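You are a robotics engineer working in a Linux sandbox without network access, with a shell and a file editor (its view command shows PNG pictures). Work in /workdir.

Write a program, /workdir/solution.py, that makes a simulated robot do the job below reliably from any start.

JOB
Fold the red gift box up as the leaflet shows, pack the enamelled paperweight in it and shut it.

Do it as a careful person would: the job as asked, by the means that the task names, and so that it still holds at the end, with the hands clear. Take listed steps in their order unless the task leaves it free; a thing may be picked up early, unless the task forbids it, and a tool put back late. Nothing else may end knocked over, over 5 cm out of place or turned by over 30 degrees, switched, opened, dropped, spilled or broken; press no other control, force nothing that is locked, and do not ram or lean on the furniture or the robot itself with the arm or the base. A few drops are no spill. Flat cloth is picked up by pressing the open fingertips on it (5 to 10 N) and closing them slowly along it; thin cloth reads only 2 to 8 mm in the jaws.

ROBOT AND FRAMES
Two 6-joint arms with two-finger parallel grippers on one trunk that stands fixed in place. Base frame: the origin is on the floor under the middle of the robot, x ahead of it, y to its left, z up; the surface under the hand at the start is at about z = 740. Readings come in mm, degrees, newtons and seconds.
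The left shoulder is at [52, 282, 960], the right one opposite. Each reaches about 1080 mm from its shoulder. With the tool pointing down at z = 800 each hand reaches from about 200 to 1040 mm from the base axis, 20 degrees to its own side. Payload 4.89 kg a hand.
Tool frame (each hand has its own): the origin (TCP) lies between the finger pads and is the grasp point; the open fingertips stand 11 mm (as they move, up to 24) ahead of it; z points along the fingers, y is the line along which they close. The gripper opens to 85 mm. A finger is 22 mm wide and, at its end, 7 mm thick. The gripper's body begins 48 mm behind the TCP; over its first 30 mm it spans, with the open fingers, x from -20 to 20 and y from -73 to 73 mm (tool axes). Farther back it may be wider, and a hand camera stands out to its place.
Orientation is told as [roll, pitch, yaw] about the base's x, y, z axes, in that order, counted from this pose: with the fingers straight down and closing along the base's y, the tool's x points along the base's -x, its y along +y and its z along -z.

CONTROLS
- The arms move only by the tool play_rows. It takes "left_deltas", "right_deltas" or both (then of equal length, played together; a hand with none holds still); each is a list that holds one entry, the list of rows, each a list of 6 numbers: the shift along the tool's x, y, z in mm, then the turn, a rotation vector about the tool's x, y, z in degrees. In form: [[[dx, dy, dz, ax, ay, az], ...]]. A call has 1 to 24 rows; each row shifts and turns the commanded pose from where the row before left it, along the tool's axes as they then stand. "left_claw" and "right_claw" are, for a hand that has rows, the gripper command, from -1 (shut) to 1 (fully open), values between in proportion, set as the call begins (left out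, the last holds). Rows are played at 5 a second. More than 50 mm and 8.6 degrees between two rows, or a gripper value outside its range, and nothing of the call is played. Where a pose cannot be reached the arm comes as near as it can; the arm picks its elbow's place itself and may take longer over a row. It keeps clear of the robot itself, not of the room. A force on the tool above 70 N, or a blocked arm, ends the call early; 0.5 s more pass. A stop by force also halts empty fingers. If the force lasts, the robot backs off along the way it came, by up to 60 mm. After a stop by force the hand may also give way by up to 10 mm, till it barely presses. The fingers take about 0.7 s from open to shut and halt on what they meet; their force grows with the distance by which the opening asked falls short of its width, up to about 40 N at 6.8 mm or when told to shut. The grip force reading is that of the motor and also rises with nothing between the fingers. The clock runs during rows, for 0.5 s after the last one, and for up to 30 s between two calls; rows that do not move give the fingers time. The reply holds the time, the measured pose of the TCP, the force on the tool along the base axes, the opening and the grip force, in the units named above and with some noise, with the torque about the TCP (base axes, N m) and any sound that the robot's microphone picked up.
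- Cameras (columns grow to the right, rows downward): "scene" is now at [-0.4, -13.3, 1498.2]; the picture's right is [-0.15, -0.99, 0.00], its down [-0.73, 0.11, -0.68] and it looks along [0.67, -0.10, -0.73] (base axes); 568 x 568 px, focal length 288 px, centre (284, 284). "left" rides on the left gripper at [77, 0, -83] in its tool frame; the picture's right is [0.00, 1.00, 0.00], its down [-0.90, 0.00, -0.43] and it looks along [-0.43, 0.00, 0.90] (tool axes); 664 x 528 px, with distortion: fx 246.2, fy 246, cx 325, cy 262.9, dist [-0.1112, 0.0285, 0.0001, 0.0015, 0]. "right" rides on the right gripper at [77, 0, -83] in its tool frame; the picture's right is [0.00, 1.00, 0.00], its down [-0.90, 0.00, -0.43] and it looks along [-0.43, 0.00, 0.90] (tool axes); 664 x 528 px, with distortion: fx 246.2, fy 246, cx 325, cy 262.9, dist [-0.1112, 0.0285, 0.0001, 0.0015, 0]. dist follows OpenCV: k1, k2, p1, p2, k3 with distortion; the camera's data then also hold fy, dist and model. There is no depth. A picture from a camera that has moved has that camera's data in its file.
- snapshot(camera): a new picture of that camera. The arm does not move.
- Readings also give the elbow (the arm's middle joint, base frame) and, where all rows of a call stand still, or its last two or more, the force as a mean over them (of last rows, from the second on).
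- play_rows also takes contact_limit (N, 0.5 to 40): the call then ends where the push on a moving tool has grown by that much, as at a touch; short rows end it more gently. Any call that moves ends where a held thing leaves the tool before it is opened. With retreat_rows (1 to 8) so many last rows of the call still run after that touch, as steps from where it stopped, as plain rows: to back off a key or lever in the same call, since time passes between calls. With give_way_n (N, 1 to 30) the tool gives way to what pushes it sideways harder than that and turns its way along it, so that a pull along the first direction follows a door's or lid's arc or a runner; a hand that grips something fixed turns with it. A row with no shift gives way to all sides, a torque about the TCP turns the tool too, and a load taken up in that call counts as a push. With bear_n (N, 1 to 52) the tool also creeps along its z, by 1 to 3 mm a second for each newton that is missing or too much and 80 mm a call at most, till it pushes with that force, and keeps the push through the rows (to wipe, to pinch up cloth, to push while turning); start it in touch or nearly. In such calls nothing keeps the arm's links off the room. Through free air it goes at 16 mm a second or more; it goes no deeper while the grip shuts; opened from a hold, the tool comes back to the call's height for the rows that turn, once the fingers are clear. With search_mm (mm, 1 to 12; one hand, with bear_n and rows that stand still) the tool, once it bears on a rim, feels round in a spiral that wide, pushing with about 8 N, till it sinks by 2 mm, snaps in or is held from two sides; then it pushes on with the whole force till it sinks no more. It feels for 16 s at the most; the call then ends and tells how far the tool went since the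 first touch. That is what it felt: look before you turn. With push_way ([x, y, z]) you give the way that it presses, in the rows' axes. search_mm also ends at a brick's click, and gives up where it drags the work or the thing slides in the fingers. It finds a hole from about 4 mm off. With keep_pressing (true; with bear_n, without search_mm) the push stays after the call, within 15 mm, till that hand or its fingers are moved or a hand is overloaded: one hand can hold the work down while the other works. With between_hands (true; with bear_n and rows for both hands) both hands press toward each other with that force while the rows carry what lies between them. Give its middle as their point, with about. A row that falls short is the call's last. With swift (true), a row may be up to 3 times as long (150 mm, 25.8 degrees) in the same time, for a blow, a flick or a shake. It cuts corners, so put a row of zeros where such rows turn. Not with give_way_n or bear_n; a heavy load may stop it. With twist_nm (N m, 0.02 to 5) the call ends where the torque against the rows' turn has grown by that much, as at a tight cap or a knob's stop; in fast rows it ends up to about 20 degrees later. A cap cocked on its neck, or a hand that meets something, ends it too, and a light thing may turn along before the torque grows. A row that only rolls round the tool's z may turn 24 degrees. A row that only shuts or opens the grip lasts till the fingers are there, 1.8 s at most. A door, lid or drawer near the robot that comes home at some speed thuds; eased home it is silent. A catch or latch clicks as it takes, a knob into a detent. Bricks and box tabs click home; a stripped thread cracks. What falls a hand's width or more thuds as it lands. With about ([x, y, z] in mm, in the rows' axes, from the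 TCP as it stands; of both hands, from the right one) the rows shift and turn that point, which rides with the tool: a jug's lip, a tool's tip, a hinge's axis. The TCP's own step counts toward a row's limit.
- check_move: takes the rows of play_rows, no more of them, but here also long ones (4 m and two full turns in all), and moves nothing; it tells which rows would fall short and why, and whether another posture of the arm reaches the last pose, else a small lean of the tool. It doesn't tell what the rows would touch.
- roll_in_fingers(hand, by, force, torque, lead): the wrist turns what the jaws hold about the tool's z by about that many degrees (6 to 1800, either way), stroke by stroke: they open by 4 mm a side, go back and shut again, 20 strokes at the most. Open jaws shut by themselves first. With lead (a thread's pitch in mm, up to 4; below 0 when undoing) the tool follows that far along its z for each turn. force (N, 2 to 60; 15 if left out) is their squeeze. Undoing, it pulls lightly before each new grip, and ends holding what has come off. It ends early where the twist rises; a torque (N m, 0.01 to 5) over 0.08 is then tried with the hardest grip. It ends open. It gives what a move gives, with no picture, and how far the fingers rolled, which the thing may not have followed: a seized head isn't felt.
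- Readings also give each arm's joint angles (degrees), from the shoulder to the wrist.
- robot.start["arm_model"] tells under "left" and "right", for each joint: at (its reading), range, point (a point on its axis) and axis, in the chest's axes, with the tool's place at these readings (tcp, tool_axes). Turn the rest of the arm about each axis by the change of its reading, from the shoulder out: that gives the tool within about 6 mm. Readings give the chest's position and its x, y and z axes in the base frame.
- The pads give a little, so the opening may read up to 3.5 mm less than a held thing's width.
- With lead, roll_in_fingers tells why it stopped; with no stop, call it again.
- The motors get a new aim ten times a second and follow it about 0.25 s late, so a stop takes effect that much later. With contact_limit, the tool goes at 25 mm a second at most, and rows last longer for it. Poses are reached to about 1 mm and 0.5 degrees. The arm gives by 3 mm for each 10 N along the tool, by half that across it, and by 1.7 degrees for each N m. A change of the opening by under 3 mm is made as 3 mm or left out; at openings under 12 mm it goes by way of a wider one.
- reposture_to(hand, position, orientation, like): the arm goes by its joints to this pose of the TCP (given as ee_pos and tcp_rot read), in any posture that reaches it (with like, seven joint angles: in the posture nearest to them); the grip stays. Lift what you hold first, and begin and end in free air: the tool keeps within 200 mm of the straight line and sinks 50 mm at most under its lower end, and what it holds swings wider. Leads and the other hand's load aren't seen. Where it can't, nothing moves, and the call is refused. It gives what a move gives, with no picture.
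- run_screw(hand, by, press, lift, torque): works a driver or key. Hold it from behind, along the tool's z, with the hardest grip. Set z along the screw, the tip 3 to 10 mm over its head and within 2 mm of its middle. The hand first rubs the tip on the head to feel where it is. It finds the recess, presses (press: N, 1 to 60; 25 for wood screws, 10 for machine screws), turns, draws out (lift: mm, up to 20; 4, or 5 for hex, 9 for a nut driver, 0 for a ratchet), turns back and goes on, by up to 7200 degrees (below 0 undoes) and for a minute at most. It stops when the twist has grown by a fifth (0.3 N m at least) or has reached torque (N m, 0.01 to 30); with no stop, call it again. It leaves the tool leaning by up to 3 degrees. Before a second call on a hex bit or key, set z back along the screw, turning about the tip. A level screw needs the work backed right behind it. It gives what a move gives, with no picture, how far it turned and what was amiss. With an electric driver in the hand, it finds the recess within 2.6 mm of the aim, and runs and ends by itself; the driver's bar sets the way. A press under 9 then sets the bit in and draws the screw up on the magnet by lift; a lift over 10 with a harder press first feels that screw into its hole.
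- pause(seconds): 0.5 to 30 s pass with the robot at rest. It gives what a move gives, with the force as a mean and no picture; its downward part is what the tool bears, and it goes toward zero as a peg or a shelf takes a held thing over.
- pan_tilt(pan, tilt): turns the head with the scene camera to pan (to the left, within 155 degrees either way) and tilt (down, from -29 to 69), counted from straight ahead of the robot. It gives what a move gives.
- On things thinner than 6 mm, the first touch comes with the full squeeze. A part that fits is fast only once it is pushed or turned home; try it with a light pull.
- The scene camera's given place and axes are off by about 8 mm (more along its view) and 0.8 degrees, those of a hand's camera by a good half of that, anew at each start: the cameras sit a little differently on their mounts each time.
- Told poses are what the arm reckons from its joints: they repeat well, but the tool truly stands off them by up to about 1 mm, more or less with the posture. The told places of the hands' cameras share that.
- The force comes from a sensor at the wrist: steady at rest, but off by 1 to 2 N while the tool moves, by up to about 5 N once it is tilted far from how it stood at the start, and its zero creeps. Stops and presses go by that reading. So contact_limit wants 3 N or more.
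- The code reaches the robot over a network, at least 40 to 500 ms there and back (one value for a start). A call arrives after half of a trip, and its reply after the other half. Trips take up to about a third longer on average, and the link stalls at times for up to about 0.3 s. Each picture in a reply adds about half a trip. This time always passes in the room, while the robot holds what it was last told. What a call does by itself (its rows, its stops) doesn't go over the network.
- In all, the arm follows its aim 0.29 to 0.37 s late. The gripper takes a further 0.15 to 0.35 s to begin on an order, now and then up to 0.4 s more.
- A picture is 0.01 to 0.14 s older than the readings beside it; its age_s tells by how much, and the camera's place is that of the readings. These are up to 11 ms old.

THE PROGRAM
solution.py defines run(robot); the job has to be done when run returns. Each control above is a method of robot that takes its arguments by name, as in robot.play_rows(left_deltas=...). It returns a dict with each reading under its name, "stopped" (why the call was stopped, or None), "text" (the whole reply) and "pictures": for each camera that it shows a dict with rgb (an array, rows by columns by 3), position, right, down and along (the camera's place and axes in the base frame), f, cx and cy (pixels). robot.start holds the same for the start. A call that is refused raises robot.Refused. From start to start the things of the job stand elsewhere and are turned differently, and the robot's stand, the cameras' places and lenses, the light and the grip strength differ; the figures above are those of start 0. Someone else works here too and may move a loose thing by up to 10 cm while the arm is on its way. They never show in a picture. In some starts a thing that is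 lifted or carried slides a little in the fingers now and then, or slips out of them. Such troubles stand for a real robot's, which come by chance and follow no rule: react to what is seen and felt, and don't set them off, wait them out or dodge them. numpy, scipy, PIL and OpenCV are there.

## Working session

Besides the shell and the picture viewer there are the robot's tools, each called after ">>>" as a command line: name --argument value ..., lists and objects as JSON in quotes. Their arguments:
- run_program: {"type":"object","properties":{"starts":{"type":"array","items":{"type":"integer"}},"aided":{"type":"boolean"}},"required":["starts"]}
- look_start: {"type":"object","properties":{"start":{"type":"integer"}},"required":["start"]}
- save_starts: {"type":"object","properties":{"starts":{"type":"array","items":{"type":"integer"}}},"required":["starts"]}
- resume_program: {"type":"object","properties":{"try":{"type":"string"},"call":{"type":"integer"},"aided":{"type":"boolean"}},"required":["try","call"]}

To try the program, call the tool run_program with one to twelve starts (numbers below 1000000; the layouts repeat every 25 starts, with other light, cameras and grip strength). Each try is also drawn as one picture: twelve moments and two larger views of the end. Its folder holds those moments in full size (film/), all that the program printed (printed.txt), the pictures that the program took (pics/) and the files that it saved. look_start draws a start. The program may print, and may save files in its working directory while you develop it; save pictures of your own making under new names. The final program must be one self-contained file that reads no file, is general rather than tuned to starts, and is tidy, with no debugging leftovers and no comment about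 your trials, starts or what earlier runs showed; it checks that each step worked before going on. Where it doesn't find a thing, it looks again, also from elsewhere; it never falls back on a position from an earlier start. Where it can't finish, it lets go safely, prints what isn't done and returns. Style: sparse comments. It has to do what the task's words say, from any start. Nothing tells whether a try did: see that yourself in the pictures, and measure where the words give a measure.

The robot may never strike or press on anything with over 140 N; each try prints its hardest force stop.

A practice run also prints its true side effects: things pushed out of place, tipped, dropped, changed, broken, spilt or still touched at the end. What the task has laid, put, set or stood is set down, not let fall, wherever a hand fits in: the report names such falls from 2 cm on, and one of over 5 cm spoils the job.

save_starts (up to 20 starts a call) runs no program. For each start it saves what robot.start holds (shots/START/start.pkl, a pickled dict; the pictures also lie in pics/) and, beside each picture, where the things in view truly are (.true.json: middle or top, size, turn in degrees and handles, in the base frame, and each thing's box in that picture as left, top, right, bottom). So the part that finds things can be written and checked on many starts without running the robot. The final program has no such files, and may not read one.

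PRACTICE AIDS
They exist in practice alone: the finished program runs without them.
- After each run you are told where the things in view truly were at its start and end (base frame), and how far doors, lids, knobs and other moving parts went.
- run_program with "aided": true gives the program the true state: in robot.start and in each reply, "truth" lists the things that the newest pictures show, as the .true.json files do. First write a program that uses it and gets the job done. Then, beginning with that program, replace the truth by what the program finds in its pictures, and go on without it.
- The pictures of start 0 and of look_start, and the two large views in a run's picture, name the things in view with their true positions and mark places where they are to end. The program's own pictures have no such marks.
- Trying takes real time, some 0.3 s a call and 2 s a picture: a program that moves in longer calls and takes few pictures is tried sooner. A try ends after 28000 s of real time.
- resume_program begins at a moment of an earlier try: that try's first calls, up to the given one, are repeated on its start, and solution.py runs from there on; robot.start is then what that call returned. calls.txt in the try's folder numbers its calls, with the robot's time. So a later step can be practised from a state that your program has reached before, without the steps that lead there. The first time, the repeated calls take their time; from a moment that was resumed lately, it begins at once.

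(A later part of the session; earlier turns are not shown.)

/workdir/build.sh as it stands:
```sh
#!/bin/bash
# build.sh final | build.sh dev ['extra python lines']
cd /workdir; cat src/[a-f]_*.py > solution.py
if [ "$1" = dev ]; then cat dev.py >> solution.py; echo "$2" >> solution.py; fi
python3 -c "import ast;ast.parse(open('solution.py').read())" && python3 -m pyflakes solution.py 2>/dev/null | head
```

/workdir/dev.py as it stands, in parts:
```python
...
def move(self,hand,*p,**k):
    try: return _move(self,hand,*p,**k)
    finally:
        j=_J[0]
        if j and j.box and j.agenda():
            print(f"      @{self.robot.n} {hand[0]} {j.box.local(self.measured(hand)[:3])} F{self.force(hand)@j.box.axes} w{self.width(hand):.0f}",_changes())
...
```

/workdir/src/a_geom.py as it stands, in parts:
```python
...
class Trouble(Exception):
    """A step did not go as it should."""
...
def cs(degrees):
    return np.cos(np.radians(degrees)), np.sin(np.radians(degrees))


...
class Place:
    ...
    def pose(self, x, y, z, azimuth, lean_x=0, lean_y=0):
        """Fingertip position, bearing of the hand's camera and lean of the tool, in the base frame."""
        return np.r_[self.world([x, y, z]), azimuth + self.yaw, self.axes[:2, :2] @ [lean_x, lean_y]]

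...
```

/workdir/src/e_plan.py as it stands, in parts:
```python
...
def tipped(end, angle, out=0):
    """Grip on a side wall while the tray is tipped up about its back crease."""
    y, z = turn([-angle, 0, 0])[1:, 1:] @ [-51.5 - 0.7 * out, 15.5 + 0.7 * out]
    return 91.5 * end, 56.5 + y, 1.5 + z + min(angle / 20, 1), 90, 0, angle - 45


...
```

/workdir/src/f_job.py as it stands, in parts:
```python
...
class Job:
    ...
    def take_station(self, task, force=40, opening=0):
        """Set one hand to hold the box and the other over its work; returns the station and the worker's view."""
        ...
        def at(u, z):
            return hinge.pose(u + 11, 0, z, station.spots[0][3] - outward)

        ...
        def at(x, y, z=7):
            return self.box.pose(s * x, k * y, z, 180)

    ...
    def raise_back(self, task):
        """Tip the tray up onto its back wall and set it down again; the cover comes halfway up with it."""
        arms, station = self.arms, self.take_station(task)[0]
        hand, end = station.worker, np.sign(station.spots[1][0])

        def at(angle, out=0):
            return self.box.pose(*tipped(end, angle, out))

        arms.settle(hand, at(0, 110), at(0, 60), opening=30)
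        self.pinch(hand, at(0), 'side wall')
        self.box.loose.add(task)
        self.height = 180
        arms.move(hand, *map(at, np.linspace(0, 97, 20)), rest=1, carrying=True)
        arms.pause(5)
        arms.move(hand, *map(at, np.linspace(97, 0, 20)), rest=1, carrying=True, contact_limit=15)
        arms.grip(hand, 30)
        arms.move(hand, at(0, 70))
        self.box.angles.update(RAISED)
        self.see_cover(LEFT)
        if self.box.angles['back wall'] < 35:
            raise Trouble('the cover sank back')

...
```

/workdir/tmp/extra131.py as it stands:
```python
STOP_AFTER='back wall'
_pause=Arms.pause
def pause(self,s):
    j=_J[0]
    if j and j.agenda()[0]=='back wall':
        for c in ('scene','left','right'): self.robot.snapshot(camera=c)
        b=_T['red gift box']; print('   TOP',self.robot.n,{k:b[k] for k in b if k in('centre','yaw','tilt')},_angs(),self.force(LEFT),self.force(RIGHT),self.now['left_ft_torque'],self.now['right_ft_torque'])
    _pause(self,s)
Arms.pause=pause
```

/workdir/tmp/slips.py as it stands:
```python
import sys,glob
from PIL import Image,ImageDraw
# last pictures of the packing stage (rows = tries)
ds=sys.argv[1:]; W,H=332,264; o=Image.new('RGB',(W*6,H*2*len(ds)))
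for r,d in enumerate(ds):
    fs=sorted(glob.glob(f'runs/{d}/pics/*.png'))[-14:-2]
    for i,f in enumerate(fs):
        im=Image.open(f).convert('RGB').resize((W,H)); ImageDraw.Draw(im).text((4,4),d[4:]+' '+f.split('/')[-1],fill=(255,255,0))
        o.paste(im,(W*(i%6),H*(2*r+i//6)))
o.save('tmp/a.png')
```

>>> run_program --starts '[131]' --aided true

```text
start 131: the program ran to its end; ended at 652 s after 341 calls; force stops 0; side effects: none; picture: runs/119_start131/film.png
truly, at the start (base frame, mm): red gift box middle [777.0, 45.0, 741.0], turned 8.0 degrees; enamelled paperweight middle [778.0, -185.0, 751.0], turned 49.0 degrees; red gift box inside top [776.0, 47.0, 743.0], turned 8.0 degrees; red gift box left lid wing middle [653.0, 182.0, 741.0], turned to 0.0 degrees (shut 90.0, open 0.0); red gift box lid middle [755.0, 195.0, 741.0], turned to -0.0 degrees (shut 90.0, open 0.0); red gift box lid flap middle [745.0, 262.0, 741.0], turned to 0.0 degrees (shut 90.0, open 0.0); red gift box left back ear middle [654.0, 105.0, 741.0], turned to 0.0 degrees (shut 90.0, open 0.0); red gift box back wall middle [765.0, 122.0, 741.0], turned to -0.0 degrees (shut 90.0, open 0.0); red gift box right lid wing middle [856.0, 212.0, 741.0], turned to 0.0 degrees (shut 90.0, open 0.0); red gift box left side middle [665.0, 29.0, 741.0], turned to 0.0 degrees (shut 90.0, open 0.0); red gift box left front ear middle [676.0, -51.0, 741.0], turned to -0.0 degrees (shut 90.0, open 0.0); red gift box right back ear middle [877.0, 138.0, 741.0], turned to 0.0 degrees (shut 90.0, open 0.0); red gift box inner wall middle [795.0, -81.0, 741.0], turned to -0.0 degrees (shut 90.0, open 0.0); red gift box wall top middle [791.0, -57.0, 741.0], turned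 to -0.0 degrees (shut 90.0, open 0.0); red gift box front wall middle [788.0, -33.0, 741.0], turned to -0.0 degrees (shut 90.0, open 0.0); red gift box right side middle [889.0, 61.0, 741.0], turned to 0.0 degrees (shut 90.0, open 0.0)
truly, at the end (base frame, mm): red gift box middle [685.0, 48.0, 741.0], turned -1.0 degrees; enamelled paperweight middle [778.0, -185.0, 751.0], turned 49.0 degrees; red gift box inside top [685.0, 50.0, 743.0], turned -1.0 degrees; red gift box lid flap middle [687.0, 230.0, 846.0], turned to 1.3 degrees (shut 90.0, open 0.0); red gift box lid middle [687.0, 178.0, 802.0], turned to -0.1 degrees (shut 90.0, open 0.0); red gift box left lid wing middle [584.0, 181.0, 804.0], turned to 0.4 degrees (shut 90.0, open 0.0); red gift box right lid wing middle [789.0, 178.0, 804.0], turned to 0.3 degrees (shut 90.0, open 0.0); red gift box back wall middle [686.0, 121.0, 755.0], turned to 39.7 degrees (shut 90.0, open 0.0); red gift box left back ear middle [619.0, 102.0, 763.0], turned to 89.8 degrees (shut 90.0, open 0.0); red gift box right back ear middle [753.0, 100.0, 763.0], turned to 90.1 degrees (shut 90.0, open 0.0); red gift box left side middle [594.0, 49.0, 763.0], turned to 90.2 degrees (shut 90.0, open 0.0); red gift box right side middle [777.0, 47.0, 763.0], turned to 89.9 degrees (shut 90.0, open 0.0); red gift box wall top middle [684.0, -5.0, 785.0], turned to 82.5 degrees (shut 90.0, open 0.0); red gift box inner wall middle [684.0, -2.0, 764.0], turned to 96.5 degrees (shut 90.0, open 0.0); red gift box left front ear middle [620.0, -4.0, 763.0], turned to 89.6 degrees (shut 90.0, open 0.0); red gift box front wall middle [684.0, -9.0, 763.0], turned to 89.4 degrees (shut 90.0, open 0.0)
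truly, parts that move: red gift box left lid wing turns from 90 (shut) to 0 (open) degrees: 0 at the start, 0 to 0.5 on the way, 0.4 at the end; red gift box lid turns from 90 (shut) to 0 (open) degrees: -0 at the start, -1.4 to 12.3 on the way, -0.1 at the end; red gift box lid flap turns from 90 (shut) to 0 (open) degrees: 0 at the start, 0 to 1.5 on the way, 1.3 at the end; red gift box left back ear turns from 90 (shut) to 0 (open) degrees: 0 at the start, -28.1 to 155.8 on the way, 89.8 at the end; red gift box back wall turns from 90 (shut) to 0 (open) degrees: -0 at the start, -0.1 to 84.9 on the way, 39.7 at the end; red gift box right lid wing turns from 90 (shut) to 0 (open) degrees: 0 at the start, 0 to 0.4 on the way, 0.3 at the end; red gift box left side turns from 90 (shut) to 0 (open) degrees: 0 at the start, 0 to 146.6 on the way, 90.2 at the end; red gift box left front ear turns from 90 (shut) to 0 (open) degrees: -0 at the start, -28.2 to 155.7 on the way, 89.6 at the end
back wall: the cover sank back | back wall: the cover sank back
fw=89 wt=82 iw=96 bw=40 fl=1 s+=90 fe+=90 be+=90 s-=90 fe-=90 be-=90
```

```bash
cd /workdir && grep -n "^\* front wall" -A75 runs/119_start131/log.txt | cut -c1-220; ls runs/119_start131/pics | tail -25 | tr '\n' ' '; ls runs/119_start131/state*
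```

```text
188:* front wall [394.9-494] box[681.  41.]-0 est fw=90 | true fw=89 wt=82 iw=96 s+=90 fe+=90 be+=91 s-=90 fe-=90 be-=91
189-     l213:145/0.99 d0 err[ 0.7 -1.5]-0.5 ; r221:102/0.97 d2 err[ 2.3 -1.7]-0.3 ; r257:93/0.97 d2 err[ 0.8 -0.4]-0.6
190-      @259 l [ -2.4  25.2 112.6] F[-0.1 -0.6 -0.3] w0 
191-      @261 r [-249.2 -406.7  148.5] F[ 0.1  0.1 -0.6] w0 
192-      @262 l [ -2.8  25.1 129.8] F[-0.4  0.1 -0.1] w0 
193-      @264 l [  0.4 -20.1 130. ] F[0.1 0.4 0.2] w0 
194-      @267 l [-91.3 -36.5  59.5] F[-0.8 -0.2  0.6] w30 
195-      @268 l [-91.7   4.3  16.6] F[-0.9  1.1  0.7] w30 
196-      @269 l [-91.8   4.3  16.6] F[-1.3  0.9  1. ] w3 
197-      @271 l [-90.6  79.2  52.8] F[-0.5 -1.1  2. ] w3 bw=17 l=12
198-   TOP 274 {'centre': [683.0, 111.0, 781.0], 'yaw': 0.0, 'tilt': 30} fw=89 wt=82 iw=96 bw=17 l=12 fl=2 s+=90 fe+=90 be+=90 s-=90 fe-=90 be-=90 [-0.5 -1.1  2. ] [-0.4  0.2 -0.5] [0.45, 0.06, 0.05] [-0.04, -0.05, 0.02]
199-      @277 l [-90.8   5.5  19.5] F[-0.7  1.9  4.2] w3 bw=4 l=0
200-      @278 l [-90.8   5.3  19.5] F[-1.2  0.5  0.3] w30 bw=2 l=-1
201-      @279 l [-91.1 -42.8  66.9] F[-0.6  0.5  0.2] w30 
202-      @281 l [-90.9 -44.  181.1] F[-1.5  0.4  0.1] w30 
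203-      @282 r [-250.1 -405.7  180.3] F[-0.5  0.3 -1.1] w0 
204-      @284 l [-30.3 235.3 179.8] F[-0.3  0.2  0.5] w85 
205-* back wall [493.5-544] box[681.  45.]-0 est bw=2 | true fw=89 wt=82 iw=96 bw=2 l=-1 fl=1 s+=90 fe+=90 be+=90 s-=90 fe-=90 be-=90
206-     l265:116/0.99 d1 err[ 1.3 -1.7]-0.3 ; l285:62/0.98 d6 err[-0.5 -1.5]-0.9 bw+43 l+1
207-back wall: the cover sank back
208-      @287 l [-254.5  322.8  290.3] F[ 0.5  0.2 -0.3] w85 
209-      @289 r [-248.4 -416.6  290.2] F[-0.4 -0.  -1. ] w0 
210-      @292 l [-50.2  40.2 210.8] F[ 0.  -0.2  0.4] w85 
211-   weight scene upright 0 [ 780. -190.] (array([ 2.4, -5. ]), 1)
212-   survey [684.  45.] 0 err[ 0.7 -1.5]-0.5
213-      @294 l [  0.2 -19.4 180.3] F[-0.4  0.3  0. ] w0 
214-      @297 l [-91.2 -38.5  58.1] F[-0.9  0.6 -0.1] w30 
215-      @298 l [-91.    5.1  17.1] F[-0.6  0.1  0.1] w30 
216-      @299 l [-91.2   5.2  16.9] F[-0.8  1.1  0.4] w3 
217-      @301 l [-91.6  78.4  52.5] F[-0.9 -1.9  2.5] w3 bw=26 l=9
218-   TOP 304 {'centre': [684.0, 112.0, 782.0], 'yaw': -1.0, 'tilt': 36} fw=89 wt=82 iw=96 bw=26 l=9 fl=1 s+=90 fe+=90 be+=90 s-=90 fe-=90 be-=90 [-0.9 -1.9  2.5] [ 0.1 -0.1 -0.3] [0.34, -0.04, 0.11] [0.0, 0.04, 0.01]
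219-      @307 l [-91.1   4.3  19.7] F[-1.1  1.6  4.2] w3 bw=10 l=0
220-      @308 l [-91.3   4.6  18.2] F[-1.8  1.5  0.5] w30 bw=8
221-      @309 l [-92.1 -44.1  66.9] F[-1.7  0.8  0.1] w30 
222-      @311 l [-91.4 -43.7 181.6] F[-1.4  0.6  0.3] w30 
223-      @313 l [-29.4 235.1 180.2] F[-1.3 -0.   0.6] w85 
224-* back wall [554.6-600] box[682.  47.]-1 est bw=9 | true fw=89 wt=82 iw=96 bw=8 l=-1 fl=1 s+=90 fe+=90 be+=90 s-=90 fe-=90 be-=90
225-     l295:129/0.98 d1 err[ 0.6 -2.6]-0.5 bw-3 l+4 ; l314:66/1.00 d4 err[-0.3 -1.4]-1.0 bw+37 l+1
226-back wall: the cover sank back
227-      @316 l [-256.5  320.1  289.3] F[-1.1 -0.1  0.2] w85 
228-      @319 l [-50.   39.7 209.9] F[-0.2  1.3  0.6] w85 
229-   weight scene upright 0 [ 780. -191.] (array([ 1.8, -5.7]), 2)
230-   survey [684.  46.] -1 err[ 0.8 -1.4]-0.6
231-      @321 l [  0.7 -19.4 180.5] F[-1.1 -0.3  0.2] w0 
232-      @324 l [-91.4 -37.3  59.8] F[-1.1 -0.1  0.5] w30 
233-      @325 l [-91.4   5.1  16.9] F[-1.2  0.5  0.4] w30 
234-      @326 l [-91.4   5.1  17. ] F[-1.4  0.5  0.7] w3 
235-      @328 l [-91.1  79.   55.9] F[-1.5 -1.   9.1] w3 bw=85
236-   TOP 331 {'centre': [686.0, 109.0, 798.0], 'yaw': -1.0, 'tilt': 85} fw=89 wt=82 iw=96 bw=85 l=1 fl=1 s+=90 fe+=90 be+=90 s-=90 fe-=90 be-=90 [-1.5 -1.   9.1] [ 0.3  0.2 -0.8] [0.03, 0.03, 0.06] [-0.06, 0.07, 0.0]
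237-      @334 l [-91.3   5.4  18.8] F[-0.7  1.6  3.8] w3 bw=42
238-      @335 l [-91.3   5.2  18.1] F[-0.9  0.6  0.9] w30 bw=40
239-      @336 l [-91.8 -43.2  66.7] F[-1.3  0.5  0. ] w30 
240-      @338 l [-91.6 -43.5 180.6] F[-1.5  0.9  0.4] w30 
241-      @340 l [-30.2 235.2 182. ] F[-0.4 -0.5 -0.3] w85 
242-* back wall [607.9-652] box[684.  47.]-1 est bw=38 | true fw=89 wt=82 iw=96 bw=40 fl=1 s+=90 fe+=90 be+=90 s-=90 fe-=90 be-=90
243-     l322:124/0.97 d1 err[ 1.1 -2. ]-0.6 bw-2 l+3 ; l341:73/1.00 d3 err[-0.7 -1.1]-0.6 bw+5 l+0
337_left.png 339_left.json 339_left.png 346_scene.json 346_scene.png 347_left.json 347_left.png 348_right.json 348_right.png 358_left.json 358_left.png 361_scene.json 361_scene.png 364_left.json 364_left.png 366_left.json 366_left.png 373_scene.json 373_scene.png 374_left.json 374_left.png 375_right.json 375_right.png 385_left.json 385_left.png runs/119_start131/state_back_ear+_296.pkl
runs/119_start131/state_back_ear-_357.pkl
runs/119_start131/state_back_wall_494.pkl
runs/119_start131/state_back_wall_555.pkl
runs/119_start131/state_back_wall_608.pkl
runs/119_start131/state_find_0.pkl
runs/119_start131/state_front_ear+_223.pkl
runs/119_start131/state_front_ear-_271.pkl
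runs/119_start131/state_front_wall_395.pkl
runs/119_start131/state_side+_114.pkl
runs/119_start131/state_side-_51.pkl
```

```bash
cd /workdir && cp runs/119_start131/state_back_wall_494.pkl tmp/state131.pkl && grep -n "49[0-9]\.[0-9] s" runs/119_start131/calls.txt | head; python3 - <<'EOF'
import sys; sys.path.insert(0,'tmp'); from ed import *
sub(F,"""        def at(angle, out=0):
            return self.box.pose(*tipped(end, angle, out))
""","""        def at(angle, out=0, lift=0):
            return self.box.pose(*tipped(end, angle, out)) + [0, 0, lift * cs(angle * 180 / 97)[1], 0, 0, 0]
""")
sub(F,"""        arms.move(hand, *map(at, np.linspace(0, 97, 20)), rest=1, carrying=True)
""","""        arms.move(hand, *(at(angle, lift=LIFT) for angle in np.linspace(0, 97, 20)), rest=1, carrying=True)
""")
EOF
./build.sh dev "$(cat tmp/extra131.py)
RESUME='/workdir/tmp/state131.pkl'; ONCE=True; LIFT=35"
```

```text
254:254 490.5 s play_rows
255:255 491.8 s play_rows
256:256 493.5 s play_rows
257:257 493.7 s snapshot
258:258 494.3 s check_move
259:259 496.6 s play_rows
260:260 496.8 s check_move
```

>>> resume_program --try "119_start131" --call 257 --aided true

```text
start 131: the program ran to its end; ended at 544 s after 28 calls; force stops 0; side effects: none; picture: runs/120_start131/film.png
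truly, at the start (base frame, mm): red gift box middle [777.0, 45.0, 741.0], turned 8.0 degrees; enamelled paperweight middle [778.0, -185.0, 751.0], turned 49.0 degrees; red gift box inside top [776.0, 47.0, 743.0], turned 8.0 degrees; red gift box left lid wing middle [653.0, 182.0, 741.0], turned to 0.0 degrees (shut 90.0, open 0.0); red gift box lid middle [755.0, 195.0, 741.0], turned to -0.0 degrees (shut 90.0, open 0.0); red gift box lid flap middle [745.0, 262.0, 741.0], turned to 0.0 degrees (shut 90.0, open 0.0); red gift box left back ear middle [654.0, 105.0, 741.0], turned to 0.0 degrees (shut 90.0, open 0.0); red gift box back wall middle [765.0, 122.0, 741.0], turned to -0.0 degrees (shut 90.0, open 0.0); red gift box right lid wing middle [856.0, 212.0, 741.0], turned to 0.0 degrees (shut 90.0, open 0.0); red gift box left side middle [665.0, 29.0, 741.0], turned to 0.0 degrees (shut 90.0, open 0.0); red gift box left front ear middle [676.0, -51.0, 741.0], turned to -0.0 degrees (shut 90.0, open 0.0); red gift box right back ear middle [877.0, 138.0, 741.0], turned to 0.0 degrees (shut 90.0, open 0.0); red gift box inner wall middle [795.0, -81.0, 741.0], turned to -0.0 degrees (shut 90.0, open 0.0); red gift box wall top middle [791.0, -57.0, 741.0], turned to -0.0 degrees (shut 90.0, open 0.0); red gift box front wall middle [788.0, -33.0, 741.0], turned to -0.0 degrees (shut 90.0, open 0.0); red gift box right side middle [889.0, 61.0, 741.0], turned to 0.0 degrees (shut 90.0, open 0.0)
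truly, at the end (base frame, mm): red gift box middle [682.0, 42.0, 741.0], turned 0.0 degrees; enamelled paperweight middle [778.0, -185.0, 751.0], turned 49.0 degrees; red gift box inside top [682.0, 44.0, 743.0], turned 0.0 degrees; red gift box lid flap middle [681.0, 217.0, 853.0], turned to 1.4 degrees (shut 90.0, open 0.0); red gift box lid middle [681.0, 168.0, 806.0], turned to 0.0 degrees (shut 90.0, open 0.0); red gift box left lid wing middle [579.0, 169.0, 808.0], turned to 0.4 degrees (shut 90.0, open 0.0); red gift box right lid wing middle [784.0, 170.0, 808.0], turned to 0.4 degrees (shut 90.0, open 0.0); red gift box back wall middle [681.0, 114.0, 756.0], turned to 43.1 degrees (shut 90.0, open 0.0); red gift box left back ear middle [614.0, 95.0, 763.0], turned to 89.9 degrees (shut 90.0, open 0.0); red gift box right back ear middle [749.0, 95.0, 763.0], turned to 90.2 degrees (shut 90.0, open 0.0); red gift box left side middle [590.0, 42.0, 763.0], turned to 90.3 degrees (shut 90.0, open 0.0); red gift box right side middle [773.0, 42.0, 763.0], turned to 89.9 degrees (shut 90.0, open 0.0); red gift box wall top middle [682.0, -12.0, 785.0], turned to 82.4 degrees (shut 90.0, open 0.0); red gift box inner wall middle [682.0, -8.0, 764.0], turned to 96.5 degrees (shut 90.0, open 0.0); red gift box left front ear middle [618.0, -12.0, 763.0], turned to 89.6 degrees (shut 90.0, open 0.0); red gift box front wall middle [682.0, -15.0, 763.0], turned to 89.4 degrees (shut 90.0, open 0.0)
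truly, parts that move: red gift box left lid wing turns from 90 (shut) to 0 (open) degrees: 0 at the start, 0 to 0.5 on the way, 0.4 at the end; red gift box lid turns from 90 (shut) to 0 (open) degrees: -0 at the start, -0.1 to 2.5 on the way, 0 at the end; red gift box lid flap turns from 90 (shut) to 0 (open) degrees: 0 at the start, 0 to 1.4 on the way, 1.4 at the end; red gift box left back ear turns from 90 (shut) to 0 (open) degrees: 0 at the start, -28.1 to 155.8 on the way, 89.9 at the end; red gift box back wall turns from 90 (shut) to 0 (open) degrees: -0 at the start, -0.1 to 90.8 on the way, 43.1 at the end; red gift box right lid wing turns from 90 (shut) to 0 (open) degrees: 0 at the start, 0 to 0.4 on the way, 0.4 at the end; red gift box left side turns from 90 (shut) to 0 (open) degrees: 0 at the start, 0 to 146.6 on the way, 90.3 at the end; red gift box left front ear turns from 90 (shut) to 0 (open) degrees: -0 at the start, -28.2 to 155.7 on the way, 89.6 at the end

fw=89 wt=82 iw=96 bw=43 fl=1 s+=90 fe+=90 be+=90 s-=90 fe-=90 be-=90
```

```bash
cd /workdir && cut -c1-220 runs/120_start131/log.txt
```

```text
      @2 l [ -2.9  25.5 112.6] F[-0.4 -0.3 -0.3] w0 fw=89 wt=82 iw=96 s+=90 fe+=90 be+=91 s-=90 fe-=90 be-=91 pw[ 778. -185.  751.]
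      @4 r [-249.3 -407.   148.4] F[ 0.1  0.  -1.3] w0 
      @5 l [ -2.8  25.5 129.3] F[-0.2 -0.2  0.3] w0 
      @7 l [  0.2 -20.2 130.8] F[-0.6  0.5  0.3] w0 
      @10 l [-91.4 -37.1  58.7] F[-1.   0.8  0.3] w30 
      @11 l [-91.1   4.8  16.4] F[-1.1  1.2 -0.2] w30 
      @12 l [-91.2   4.8  16.3] F[-1.1  0.8 -0.3] w3 
      @14 l [-91.7  78.   55.1] F[-1.3 -2.9  9.3] w3 bw=91 l=2 be-=92
   TOP 17 {'centre': [682.0, 105.0, 800.0], 'yaw': 0.0, 'tilt': 93} fw=89 wt=82 iw=96 bw=91 l=2 fl=1 s+=90 fe+=90 be+=94 s-=90 fe-=90 be-=94 [-1.3 -2.9  9.3] [ 0.2  0.3 -0.8] [0.19, 0.1, 0.05] [-0.06, 0.03, 0.0]
      @20 l [-91.6   4.4  19. ] F[-0.5  0.5  3.1] w3 bw=45 l=0 be-=90
      @21 l [-91.6   4.5  17.8] F[-0.7  0.8  0.2] w30 
      @22 l [-91.3 -44.3  66.4] F[-0.6  1.1  0.9] w30 
      @24 l [-91.6 -44.6 181.3] F[-1.  -0.1 -0.1] w30 
      @25 r [-250.4 -406.   180.5] F[-0.1 -0.5 -1.1] w0 
      @27 l [-30.4 235.8 179. ] F[-0.8 -1.   0.3] w85 
* back wall [493.7-543] box[681.  40.]-0 est bw=41 | true fw=89 wt=82 iw=96 bw=43 fl=1 s+=90 fe+=90 be+=90 s-=90 fe-=90 be-=90
     l8:115/0.99 d1 err[ 1.3 -1.4]-0.3 ; l28:77/1.00 d1 err[-0.5 -1.6]-0.7 bw+2 l+0
```

```bash
cd /workdir && cp old/src_117/f_job.py src/f_job.py && python3 - <<'EOF'
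import sys; sys.path.insert(0,'tmp'); from ed import *
sub(F,"""        arms, station = self.arms, self.take_station(task)[0]
        hand, end = station.worker, np.sign(station.spots[1][0])
""","""        again = any(tried == task for tried, _ in self.tried)
        arms, station = self.arms, self.take_station(task)[0]
        hand, end = station.worker, np.sign(station.spots[1][0])
""")
sub(F,"""        arms.move(hand, *map(at, np.linspace(0, 97, 20)), rest=1, carrying=True)
""","""        # The tray can turn in a weak pinch; lifted a little on the way up, it needs less twist.
        lifts = 35 * again * np.sin(np.linspace(0, np.pi, 20))
        arms.move(hand, *(at(angle) + [0, 0, lift, 0, 0, 0] for angle, lift in zip(np.linspace(0, 97, 20), lifts)),
                  rest=1, carrying=True)
""")
EOF
diff old/src_117/f_job.py src/f_job.py
cat > tmp/extra_lift.py <<'EOF'
STOP_AFTER='back wall'
_rb=Job.raise_back
def rb(self,task):
    n=sum(t==task for t,_ in self.tried)
    if n==0: self.tried.append((task,None))
    _rb(self,task)
    if n==0: raise Trouble('forced second go')
Job.raise_back=rb
EOF
./build.sh dev "$(cat tmp/extra_lift.py)"; python3 tmp/slips.py 117_start292; cat runs/117_start292/printed.txt
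```

```text
458a459
>         again = any(tried == task for tried, _ in self.tried)
469c470,473
<         arms.move(hand, *map(at, np.linspace(0, 97, 20)), rest=1, carrying=True)
---
>         # The tray can turn in a weak pinch; lifted a little on the way up, it needs less twist.
>         lifts = 35 * again * np.sin(np.linspace(0, np.pi, 20))
>         arms.move(hand, *(at(angle) + [0, 0, lift, 0, 0, 0] for angle, lift in zip(np.linspace(0, 97, 20), lifts)),
>                   rest=1, carrying=True)
pack: stopped in row 19 (right hand): the held thing left the tool; the commanded pose is now the measured one
pack: the right hand met something on its way down
```

>>> run_program --starts '[17,9,12]' --aided true

```text
start 17: the program ran to its end; ended at 568 s after 319 calls; force stops 0; side effects: none; picture: runs/121_start17/film.png
truly, at the start (base frame, mm): red gift box middle [361.0, 124.0, 741.0], turned -38.0 degrees; enamelled paperweight middle [399.0, -149.0, 751.0], turned 18.0 degrees; red gift box inside top [362.0, 125.0, 743.0], turned -38.0 degrees; red gift box lid flap middle [497.0, 296.0, 741.0], turned to 0.0 degrees (shut 90.0, open 0.0); box leaflet middle [703.0, 72.0, 873.0], turned -75.0 degrees; red gift box right front ear middle [399.0, -9.0, 741.0], turned to -0.0 degrees (shut 90.0, open 0.0); red gift box lid middle [455.0, 243.0, 741.0], turned to -0.0 degrees (shut 90.0, open 0.0); red gift box right side middle [449.0, 54.0, 741.0], turned to 0.0 degrees (shut 90.0, open 0.0); red gift box left lid wing middle [376.0, 308.0, 741.0], turned to 0.0 degrees (shut 90.0, open 0.0); red gift box right lid wing middle [536.0, 181.0, 741.0], turned to 0.0 degrees (shut 90.0, open 0.0); red gift box right back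 ear middle [497.0, 115.0, 741.0], turned to 0.0 degrees (shut 90.0, open 0.0); red gift box back wall middle [409.0, 185.0, 741.0], turned to -0.0 degrees (shut 90.0, open 0.0); red gift box left back ear middle [320.0, 255.0, 741.0], turned to 0.0 degrees (shut 90.0, open 0.0); red gift box front wall middle [312.0, 63.0, 741.0], turned to -0.0 degrees (shut 90.0, open 0.0); red gift box wall top middle [297.0, 43.0, 741.0], turned to -0.0 degrees (shut 90.0, open 0.0); red gift box inner wall middle [281.0, 24.0, 741.0], turned to -0.0 degrees (shut 90.0, open 0.0)
truly, at the end (base frame, mm): red gift box middle [380.0, 62.0, 741.0], turned -20.0 degrees; enamelled paperweight middle [399.0, -149.0, 751.0], turned 18.0 degrees; red gift box inside top [381.0, 64.0, 743.0], turned -20.0 degrees; red gift box lid flap middle [439.0, 224.0, 856.0], turned to 1.3 degrees (shut 90.0, open 0.0); red gift box lid middle [423.0, 179.0, 808.0], turned to -0.0 degrees (shut 90.0, open 0.0); red gift box left lid wing middle [327.0, 215.0, 810.0], turned to 0.5 degrees (shut 90.0, open 0.0); red gift box right lid wing middle [519.0, 145.0, 810.0], turned to 0.8 degrees (shut 90.0, open 0.0); red gift box back wall middle [405.0, 130.0, 757.0], turned to 44.5 degrees (shut 90.0, open 0.0); red gift box left back ear middle [335.0, 135.0, 763.0], turned to 90.7 degrees (shut 90.0, open 0.0); red gift box right back ear middle [462.0, 89.0, 763.0], turned to 90.4 degrees (shut 90.0, open 0.0); red gift box wall top middle [362.0, 12.0, 785.0], turned to 83.6 degrees (shut 90.0, open 0.0); red gift box front wall middle [361.0, 9.0, 763.0], turned to 89.3 degrees (shut 90.0, open 0.0); red gift box inner wall middle [363.0, 15.0, 764.0], turned to 95.4 degrees (shut 90.0, open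 0.0); red gift box left side middle [294.0, 93.0, 763.0], turned to 90.2 degrees (shut 90.0, open 0.0); red gift box right side middle [466.0, 31.0, 763.0], turned to 89.1 degrees (shut 90.0, open 0.0); red gift box left front ear middle [301.0, 34.0, 763.0], turned to 89.5 degrees (shut 90.0, open 0.0)
truly, parts that move: red gift box lid flap turns from 90 (shut) to 0 (open) degrees: 0 at the start, 0 to 1.4 on the way, 1.3 at the end; red gift box right front ear turns from 90 (shut) to 0 (open) degrees: -0 at the start, -27.9 to 156.5 on the way, 89.5 at the end; red gift box lid turns from 90 (shut) to 0 (open) degrees: -0 at the start, -0.1 to 5.8 on the way, -0 at the end; red gift box right side turns from 90 (shut) to 0 (open) degrees: 0 at the start, 0 to 146.4 on the way, 89.1 at the end; red gift box left lid wing turns from 90 (shut) to 0 (open) degrees: 0 at the start, 0 to 0.5 on the way, 0.5 at the end; red gift box right lid wing turns from 90 (shut) to 0 (open) degrees: 0 at the start, 0 to 0.8 on the way, 0.8 at the end; red gift box right back ear turns from 90 (shut) to 0 (open) degrees: 0 at the start, -27.9 to 157 on the way, 90.4 at the end; red gift box back wall turns from 90 (shut) to 0 (open) degrees: -0 at the start, -0.3 to 91.6 on the way, 44.5 at the end
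back wall: forced second go
fw=89 wt=84 iw=95 bw=44 fl=1 s+=89 fe+=90 be+=90 w+=1 s-=90 fe-=90 be-=91

start 9: the program ran to its end; ended at 574 s after 300 calls; force stops 0; side effects: none; picture: runs/121_start9/film.png
truly, at the start (base frame, mm): red gift box middle [791.0, 108.0, 741.0], turned 44.0 degrees; enamelled paperweight middle [971.0, -43.0, 751.0], turned -44.0 degrees; red gift box inside top [790.0, 109.0, 743.0], turned 44.0 degrees; red gift box lid flap middle [640.0, 267.0, 741.0], turned to 0.0 degrees (shut 90.0, open 0.0); red gift box lid middle [687.0, 217.0, 741.0], turned to -0.0 degrees (shut 90.0, open 0.0); red gift box left lid wing middle [611.0, 148.0, 741.0], turned to 0.0 degrees (shut 90.0, open 0.0); red gift box right lid wing middle [759.0, 290.0, 741.0], turned to 0.0 degrees (shut 90.0, open 0.0); red gift box back wall middle [737.0, 164.0, 741.0], turned to -0.0 degrees (shut 90.0, open 0.0); red gift box left back ear middle [656.0, 86.0, 741.0], turned to 0.0 degrees (shut 90.0, open 0.0); red gift box left front ear middle [765.0, -28.0, 741.0], turned to -0.0 degrees (shut 90.0, open 0.0); red gift box left side middle [709.0, 30.0, 741.0], turned to 0.0 degrees (shut 90.0, open 0.0); red gift box right back ear middle [819.0, 242.0, 741.0], turned to 0.0 degrees (shut 90.0, open 0.0); red gift box right side middle [873.0, 186.0, 741.0], turned to 0.0 degrees (shut 90.0, open 0.0)
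truly, at the end (base frame, mm): red gift box middle [616.0, 222.0, 741.0], turned -5.0 degrees; enamelled paperweight middle [971.0, -43.0, 751.0], turned -44.0 degrees; red gift box inside top [616.0, 224.0, 743.0], turned -5.0 degrees; red gift box lid flap middle [630.0, 394.0, 857.0], turned to 1.3 degrees (shut 90.0, open 0.0); red gift box lid middle [626.0, 346.0, 808.0], turned to 0.4 degrees (shut 90.0, open 0.0); red gift box left lid wing middle [524.0, 356.0, 810.0], turned to 0.4 degrees (shut 90.0, open 0.0); red gift box right lid wing middle [728.0, 339.0, 810.0], turned to 0.4 degrees (shut 90.0, open 0.0); red gift box back wall middle [622.0, 294.0, 757.0], turned to 44.4 degrees (shut 90.0, open 0.0); red gift box left back ear middle [553.0, 281.0, 763.0], turned to 90.1 degrees (shut 90.0, open 0.0); red gift box right back ear middle [687.0, 270.0, 763.0], turned to 90.2 degrees (shut 90.0, open 0.0); red gift box left side middle [524.0, 230.0, 763.0], turned to 88.6 degrees (shut 90.0, open 0.0); red gift box right side middle [707.0, 215.0, 763.0], turned to 89.9 degrees (shut 90.0, open 0.0); red gift box wall top middle [612.0, 169.0, 785.0], turned to 81.2 degrees (shut 90.0, open 0.0); red gift box inner wall middle [612.0, 173.0, 764.0], turned to 97.7 degrees (shut 90.0, open 0.0); red gift box left front ear middle [547.0, 174.0, 764.0], turned to 89.5 degrees (shut 90.0, open 0.0); red gift box front wall middle [612.0, 166.0, 763.0], turned to 89.4 degrees (shut 90.0, open 0.0)
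truly, parts that move: red gift box lid flap turns from 90 (shut) to 0 (open) degrees: 0 at the start, 0 to 1.4 on the way, 1.3 at the end; red gift box lid turns from 90 (shut) to 0 (open) degrees: -0 at the start, -0.1 to 6.3 on the way, 0.4 at the end; red gift box left lid wing turns from 90 (shut) to 0 (open) degrees: 0 at the start, 0 to 0.5 on the way, 0.4 at the end; red gift box right lid wing turns from 90 (shut) to 0 (open) degrees: 0 at the start, 0 to 0.5 on the way, 0.4 at the end; red gift box back wall turns from 90 (shut) to 0 (open) degrees: -0 at the start, -0.1 to 91 on the way, 44.4 at the end; red gift box left back ear turns from 90 (shut) to 0 (open) degrees: 0 at the start, -30.3 to 155.4 on the way, 90.1 at the end; red gift box left front ear turns from 90 (shut) to 0 (open) degrees: -0 at the start, -30.4 to 159.7 on the way, 89.5 at the end; red gift box left side turns from 90 (shut) to 0 (open) degrees: 0 at the start, 0 to 147.1 on the way, 88.6 at the end
back wall: forced second go
fw=89 wt=81 iw=98 bw=44 fl=1 s+=90 fe+=90 be+=90 s-=89 fe-=90 be-=90

start 12: the program ran to its end; ended at 529 s after 283 calls; force stops 0; side effects: none; picture: runs/121_start12/film.png
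truly, at the start (base frame, mm): red gift box middle [392.0, 5.0, 741.0], turned 17.0 degrees; enamelled paperweight middle [424.0, -205.0, 751.0], turned -6.0 degrees; red gift box inside top [392.0, 6.0, 743.0], turned 17.0 degrees; box leaflet middle [702.0, 27.0, 873.0], turned -109.0 degrees; red gift box right back ear middle [477.0, 113.0, 741.0], turned to 0.0 degrees (shut 90.0, open 0.0); red gift box right lid wing middle [444.0, 182.0, 741.0], turned to 0.0 degrees (shut 90.0, open 0.0); red gift box right side middle [500.0, 39.0, 741.0], turned to 0.0 degrees (shut 90.0, open 0.0); red gift box inner wall middle [430.0, -117.0, 741.0], turned to -0.0 degrees (shut 90.0, open 0.0); red gift box right front ear middle [524.0, -38.0, 741.0], turned to -0.0 degrees (shut 90.0, open 0.0); red gift box back wall middle [369.0, 80.0, 741.0], turned to -0.0 degrees (shut 90.0, open 0.0); red gift box wall top middle [423.0, -94.0, 741.0], turned to -0.0 degrees (shut 90.0, open 0.0); red gift box lid middle [347.0, 149.0, 741.0], turned to -0.0 degrees (shut 90.0, open 0.0); red gift box lid flap middle [327.0, 215.0, 741.0], turned to 0.0 degrees (shut 90.0, open 0.0); red gift box front wall middle [416.0, -70.0, 741.0], turned to -0.0 degrees (shut 90.0, open 0.0)
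truly, at the end (base frame, mm): red gift box middle [394.0, 4.0, 741.0], turned 17.0 degrees; enamelled paperweight middle [424.0, -205.0, 751.0], turned -6.0 degrees; red gift box inside top [394.0, 6.0, 743.0], turned 17.0 degrees; red gift box lid flap middle [344.0, 168.0, 858.0], turned to 1.3 degrees (shut 90.0, open 0.0); red gift box lid middle [358.0, 122.0, 809.0], turned to 0.4 degrees (shut 90.0, open 0.0); red gift box left lid wing middle [260.0, 93.0, 811.0], turned to 0.4 degrees (shut 90.0, open 0.0); red gift box right lid wing middle [456.0, 154.0, 811.0], turned to 0.6 degrees (shut 90.0, open 0.0); red gift box back wall middle [373.0, 73.0, 757.0], turned to 45.2 degrees (shut 90.0, open 0.0); red gift box left back ear middle [314.0, 35.0, 763.0], turned to 91.0 degrees (shut 90.0, open 0.0); red gift box wall top middle [410.0, -47.0, 785.0], turned to 84.7 degrees (shut 90.0, open 0.0); red gift box right back ear middle [443.0, 75.0, 763.0], turned to 90.9 degrees (shut 90.0, open 0.0); red gift box front wall middle [411.0, -50.0, 763.0], turned to 89.3 degrees (shut 90.0, open 0.0); red gift box left front ear middle [348.0, -66.0, 764.0], turned to 89.5 degrees (shut 90.0, open 0.0); red gift box inner wall middle [409.0, -43.0, 764.0], turned to 94.3 degrees (shut 90.0, open 0.0); red gift box left side middle [307.0, -23.0, 763.0], turned to 88.8 degrees (shut 90.0, open 0.0); red gift box right side middle [482.0, 31.0, 763.0], turned to 90.1 degrees (shut 90.0, open 0.0)
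truly, parts that move: red gift box right back ear turns from 90 (shut) to 0 (open) degrees: 0 at the start, -27.9 to 157.6 on the way, 90.9 at the end; red gift box right lid wing turns from 90 (shut) to 0 (open) degrees: 0 at the start, 0 to 0.6 on the way, 0.6 at the end; red gift box right side turns from 90 (shut) to 0 (open) degrees: 0 at the start, 0 to 146.5 on the way, 90.1 at the end; red gift box inner wall turns from 90 (shut) to 0 (open) degrees: -0 at the start, -0.9 to 109.4 on the way, 94.3 at the end; red gift box right front ear turns from 90 (shut) to 0 (open) degrees: -0 at the start, -27.9 to 158.1 on the way, 89.5 at the end; red gift box back wall turns from 90 (shut) to 0 (open) degrees: -0 at the start, -0.1 to 91.7 on the way, 45.2 at the end; red gift box wall top turns from 90 (shut) to 0 (open) degrees: -0 at the start, -0.5 to 98.3 on the way, 84.7 at the end; red gift box lid turns from 90 (shut) to 0 (open) degrees: -0 at the start, -0.1 to 6.2 on the way, 0.4 at the end
back wall: forced second go
fw=89 wt=85 iw=94 bw=45 fl=1 s+=90 fe+=90 be+=91 s-=89 fe-=90 be-=91
```

```bash
cd /workdir && ./build.sh final && grep -c "truth\|pickle" solution.py; cat tmp/slips.py; ls runs/117_start292/pics/*.png | tail -32 | xargs -n1 basename | tr '\n' ' '
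```

```text
0
import sys,glob
from PIL import Image,ImageDraw
# last pictures of the packing stage (rows = tries)
ds=sys.argv[1:]; W,H=332,264; o=Image.new('RGB',(W*6,H*2*len(ds)))
for r,d in enumerate(ds):
    fs=sorted(glob.glob(f'runs/{d}/pics/*.png'))[-14:-2]
    for i,f in enumerate(fs):
        im=Image.open(f).convert('RGB').resize((W,H)); ImageDraw.Draw(im).text((4,4),d[4:]+' '+f.split('/')[-1],fill=(255,255,0))
        o.paste(im,(W*(i%6),H*(2*r+i//6)))
o.save('tmp/a.png')
444_scene.png 447_right.png 453_right.png 455_right.png 457_right.png 472_scene.png 474_left.png 479_right.png 484_right.png 486_right.png 488_right.png 501_right.png 506_right.png 508_right.png 513_right.png 515_right.png 517_right.png 527_scene.png 529_left.png 534_right.png 539_left.png 548_left.png 554_right.png 558_right.png 560_right.png 562_right.png 575_right.png 578_right.png 586_left.png 600_right.png 615_right.png 619_left.png 
```

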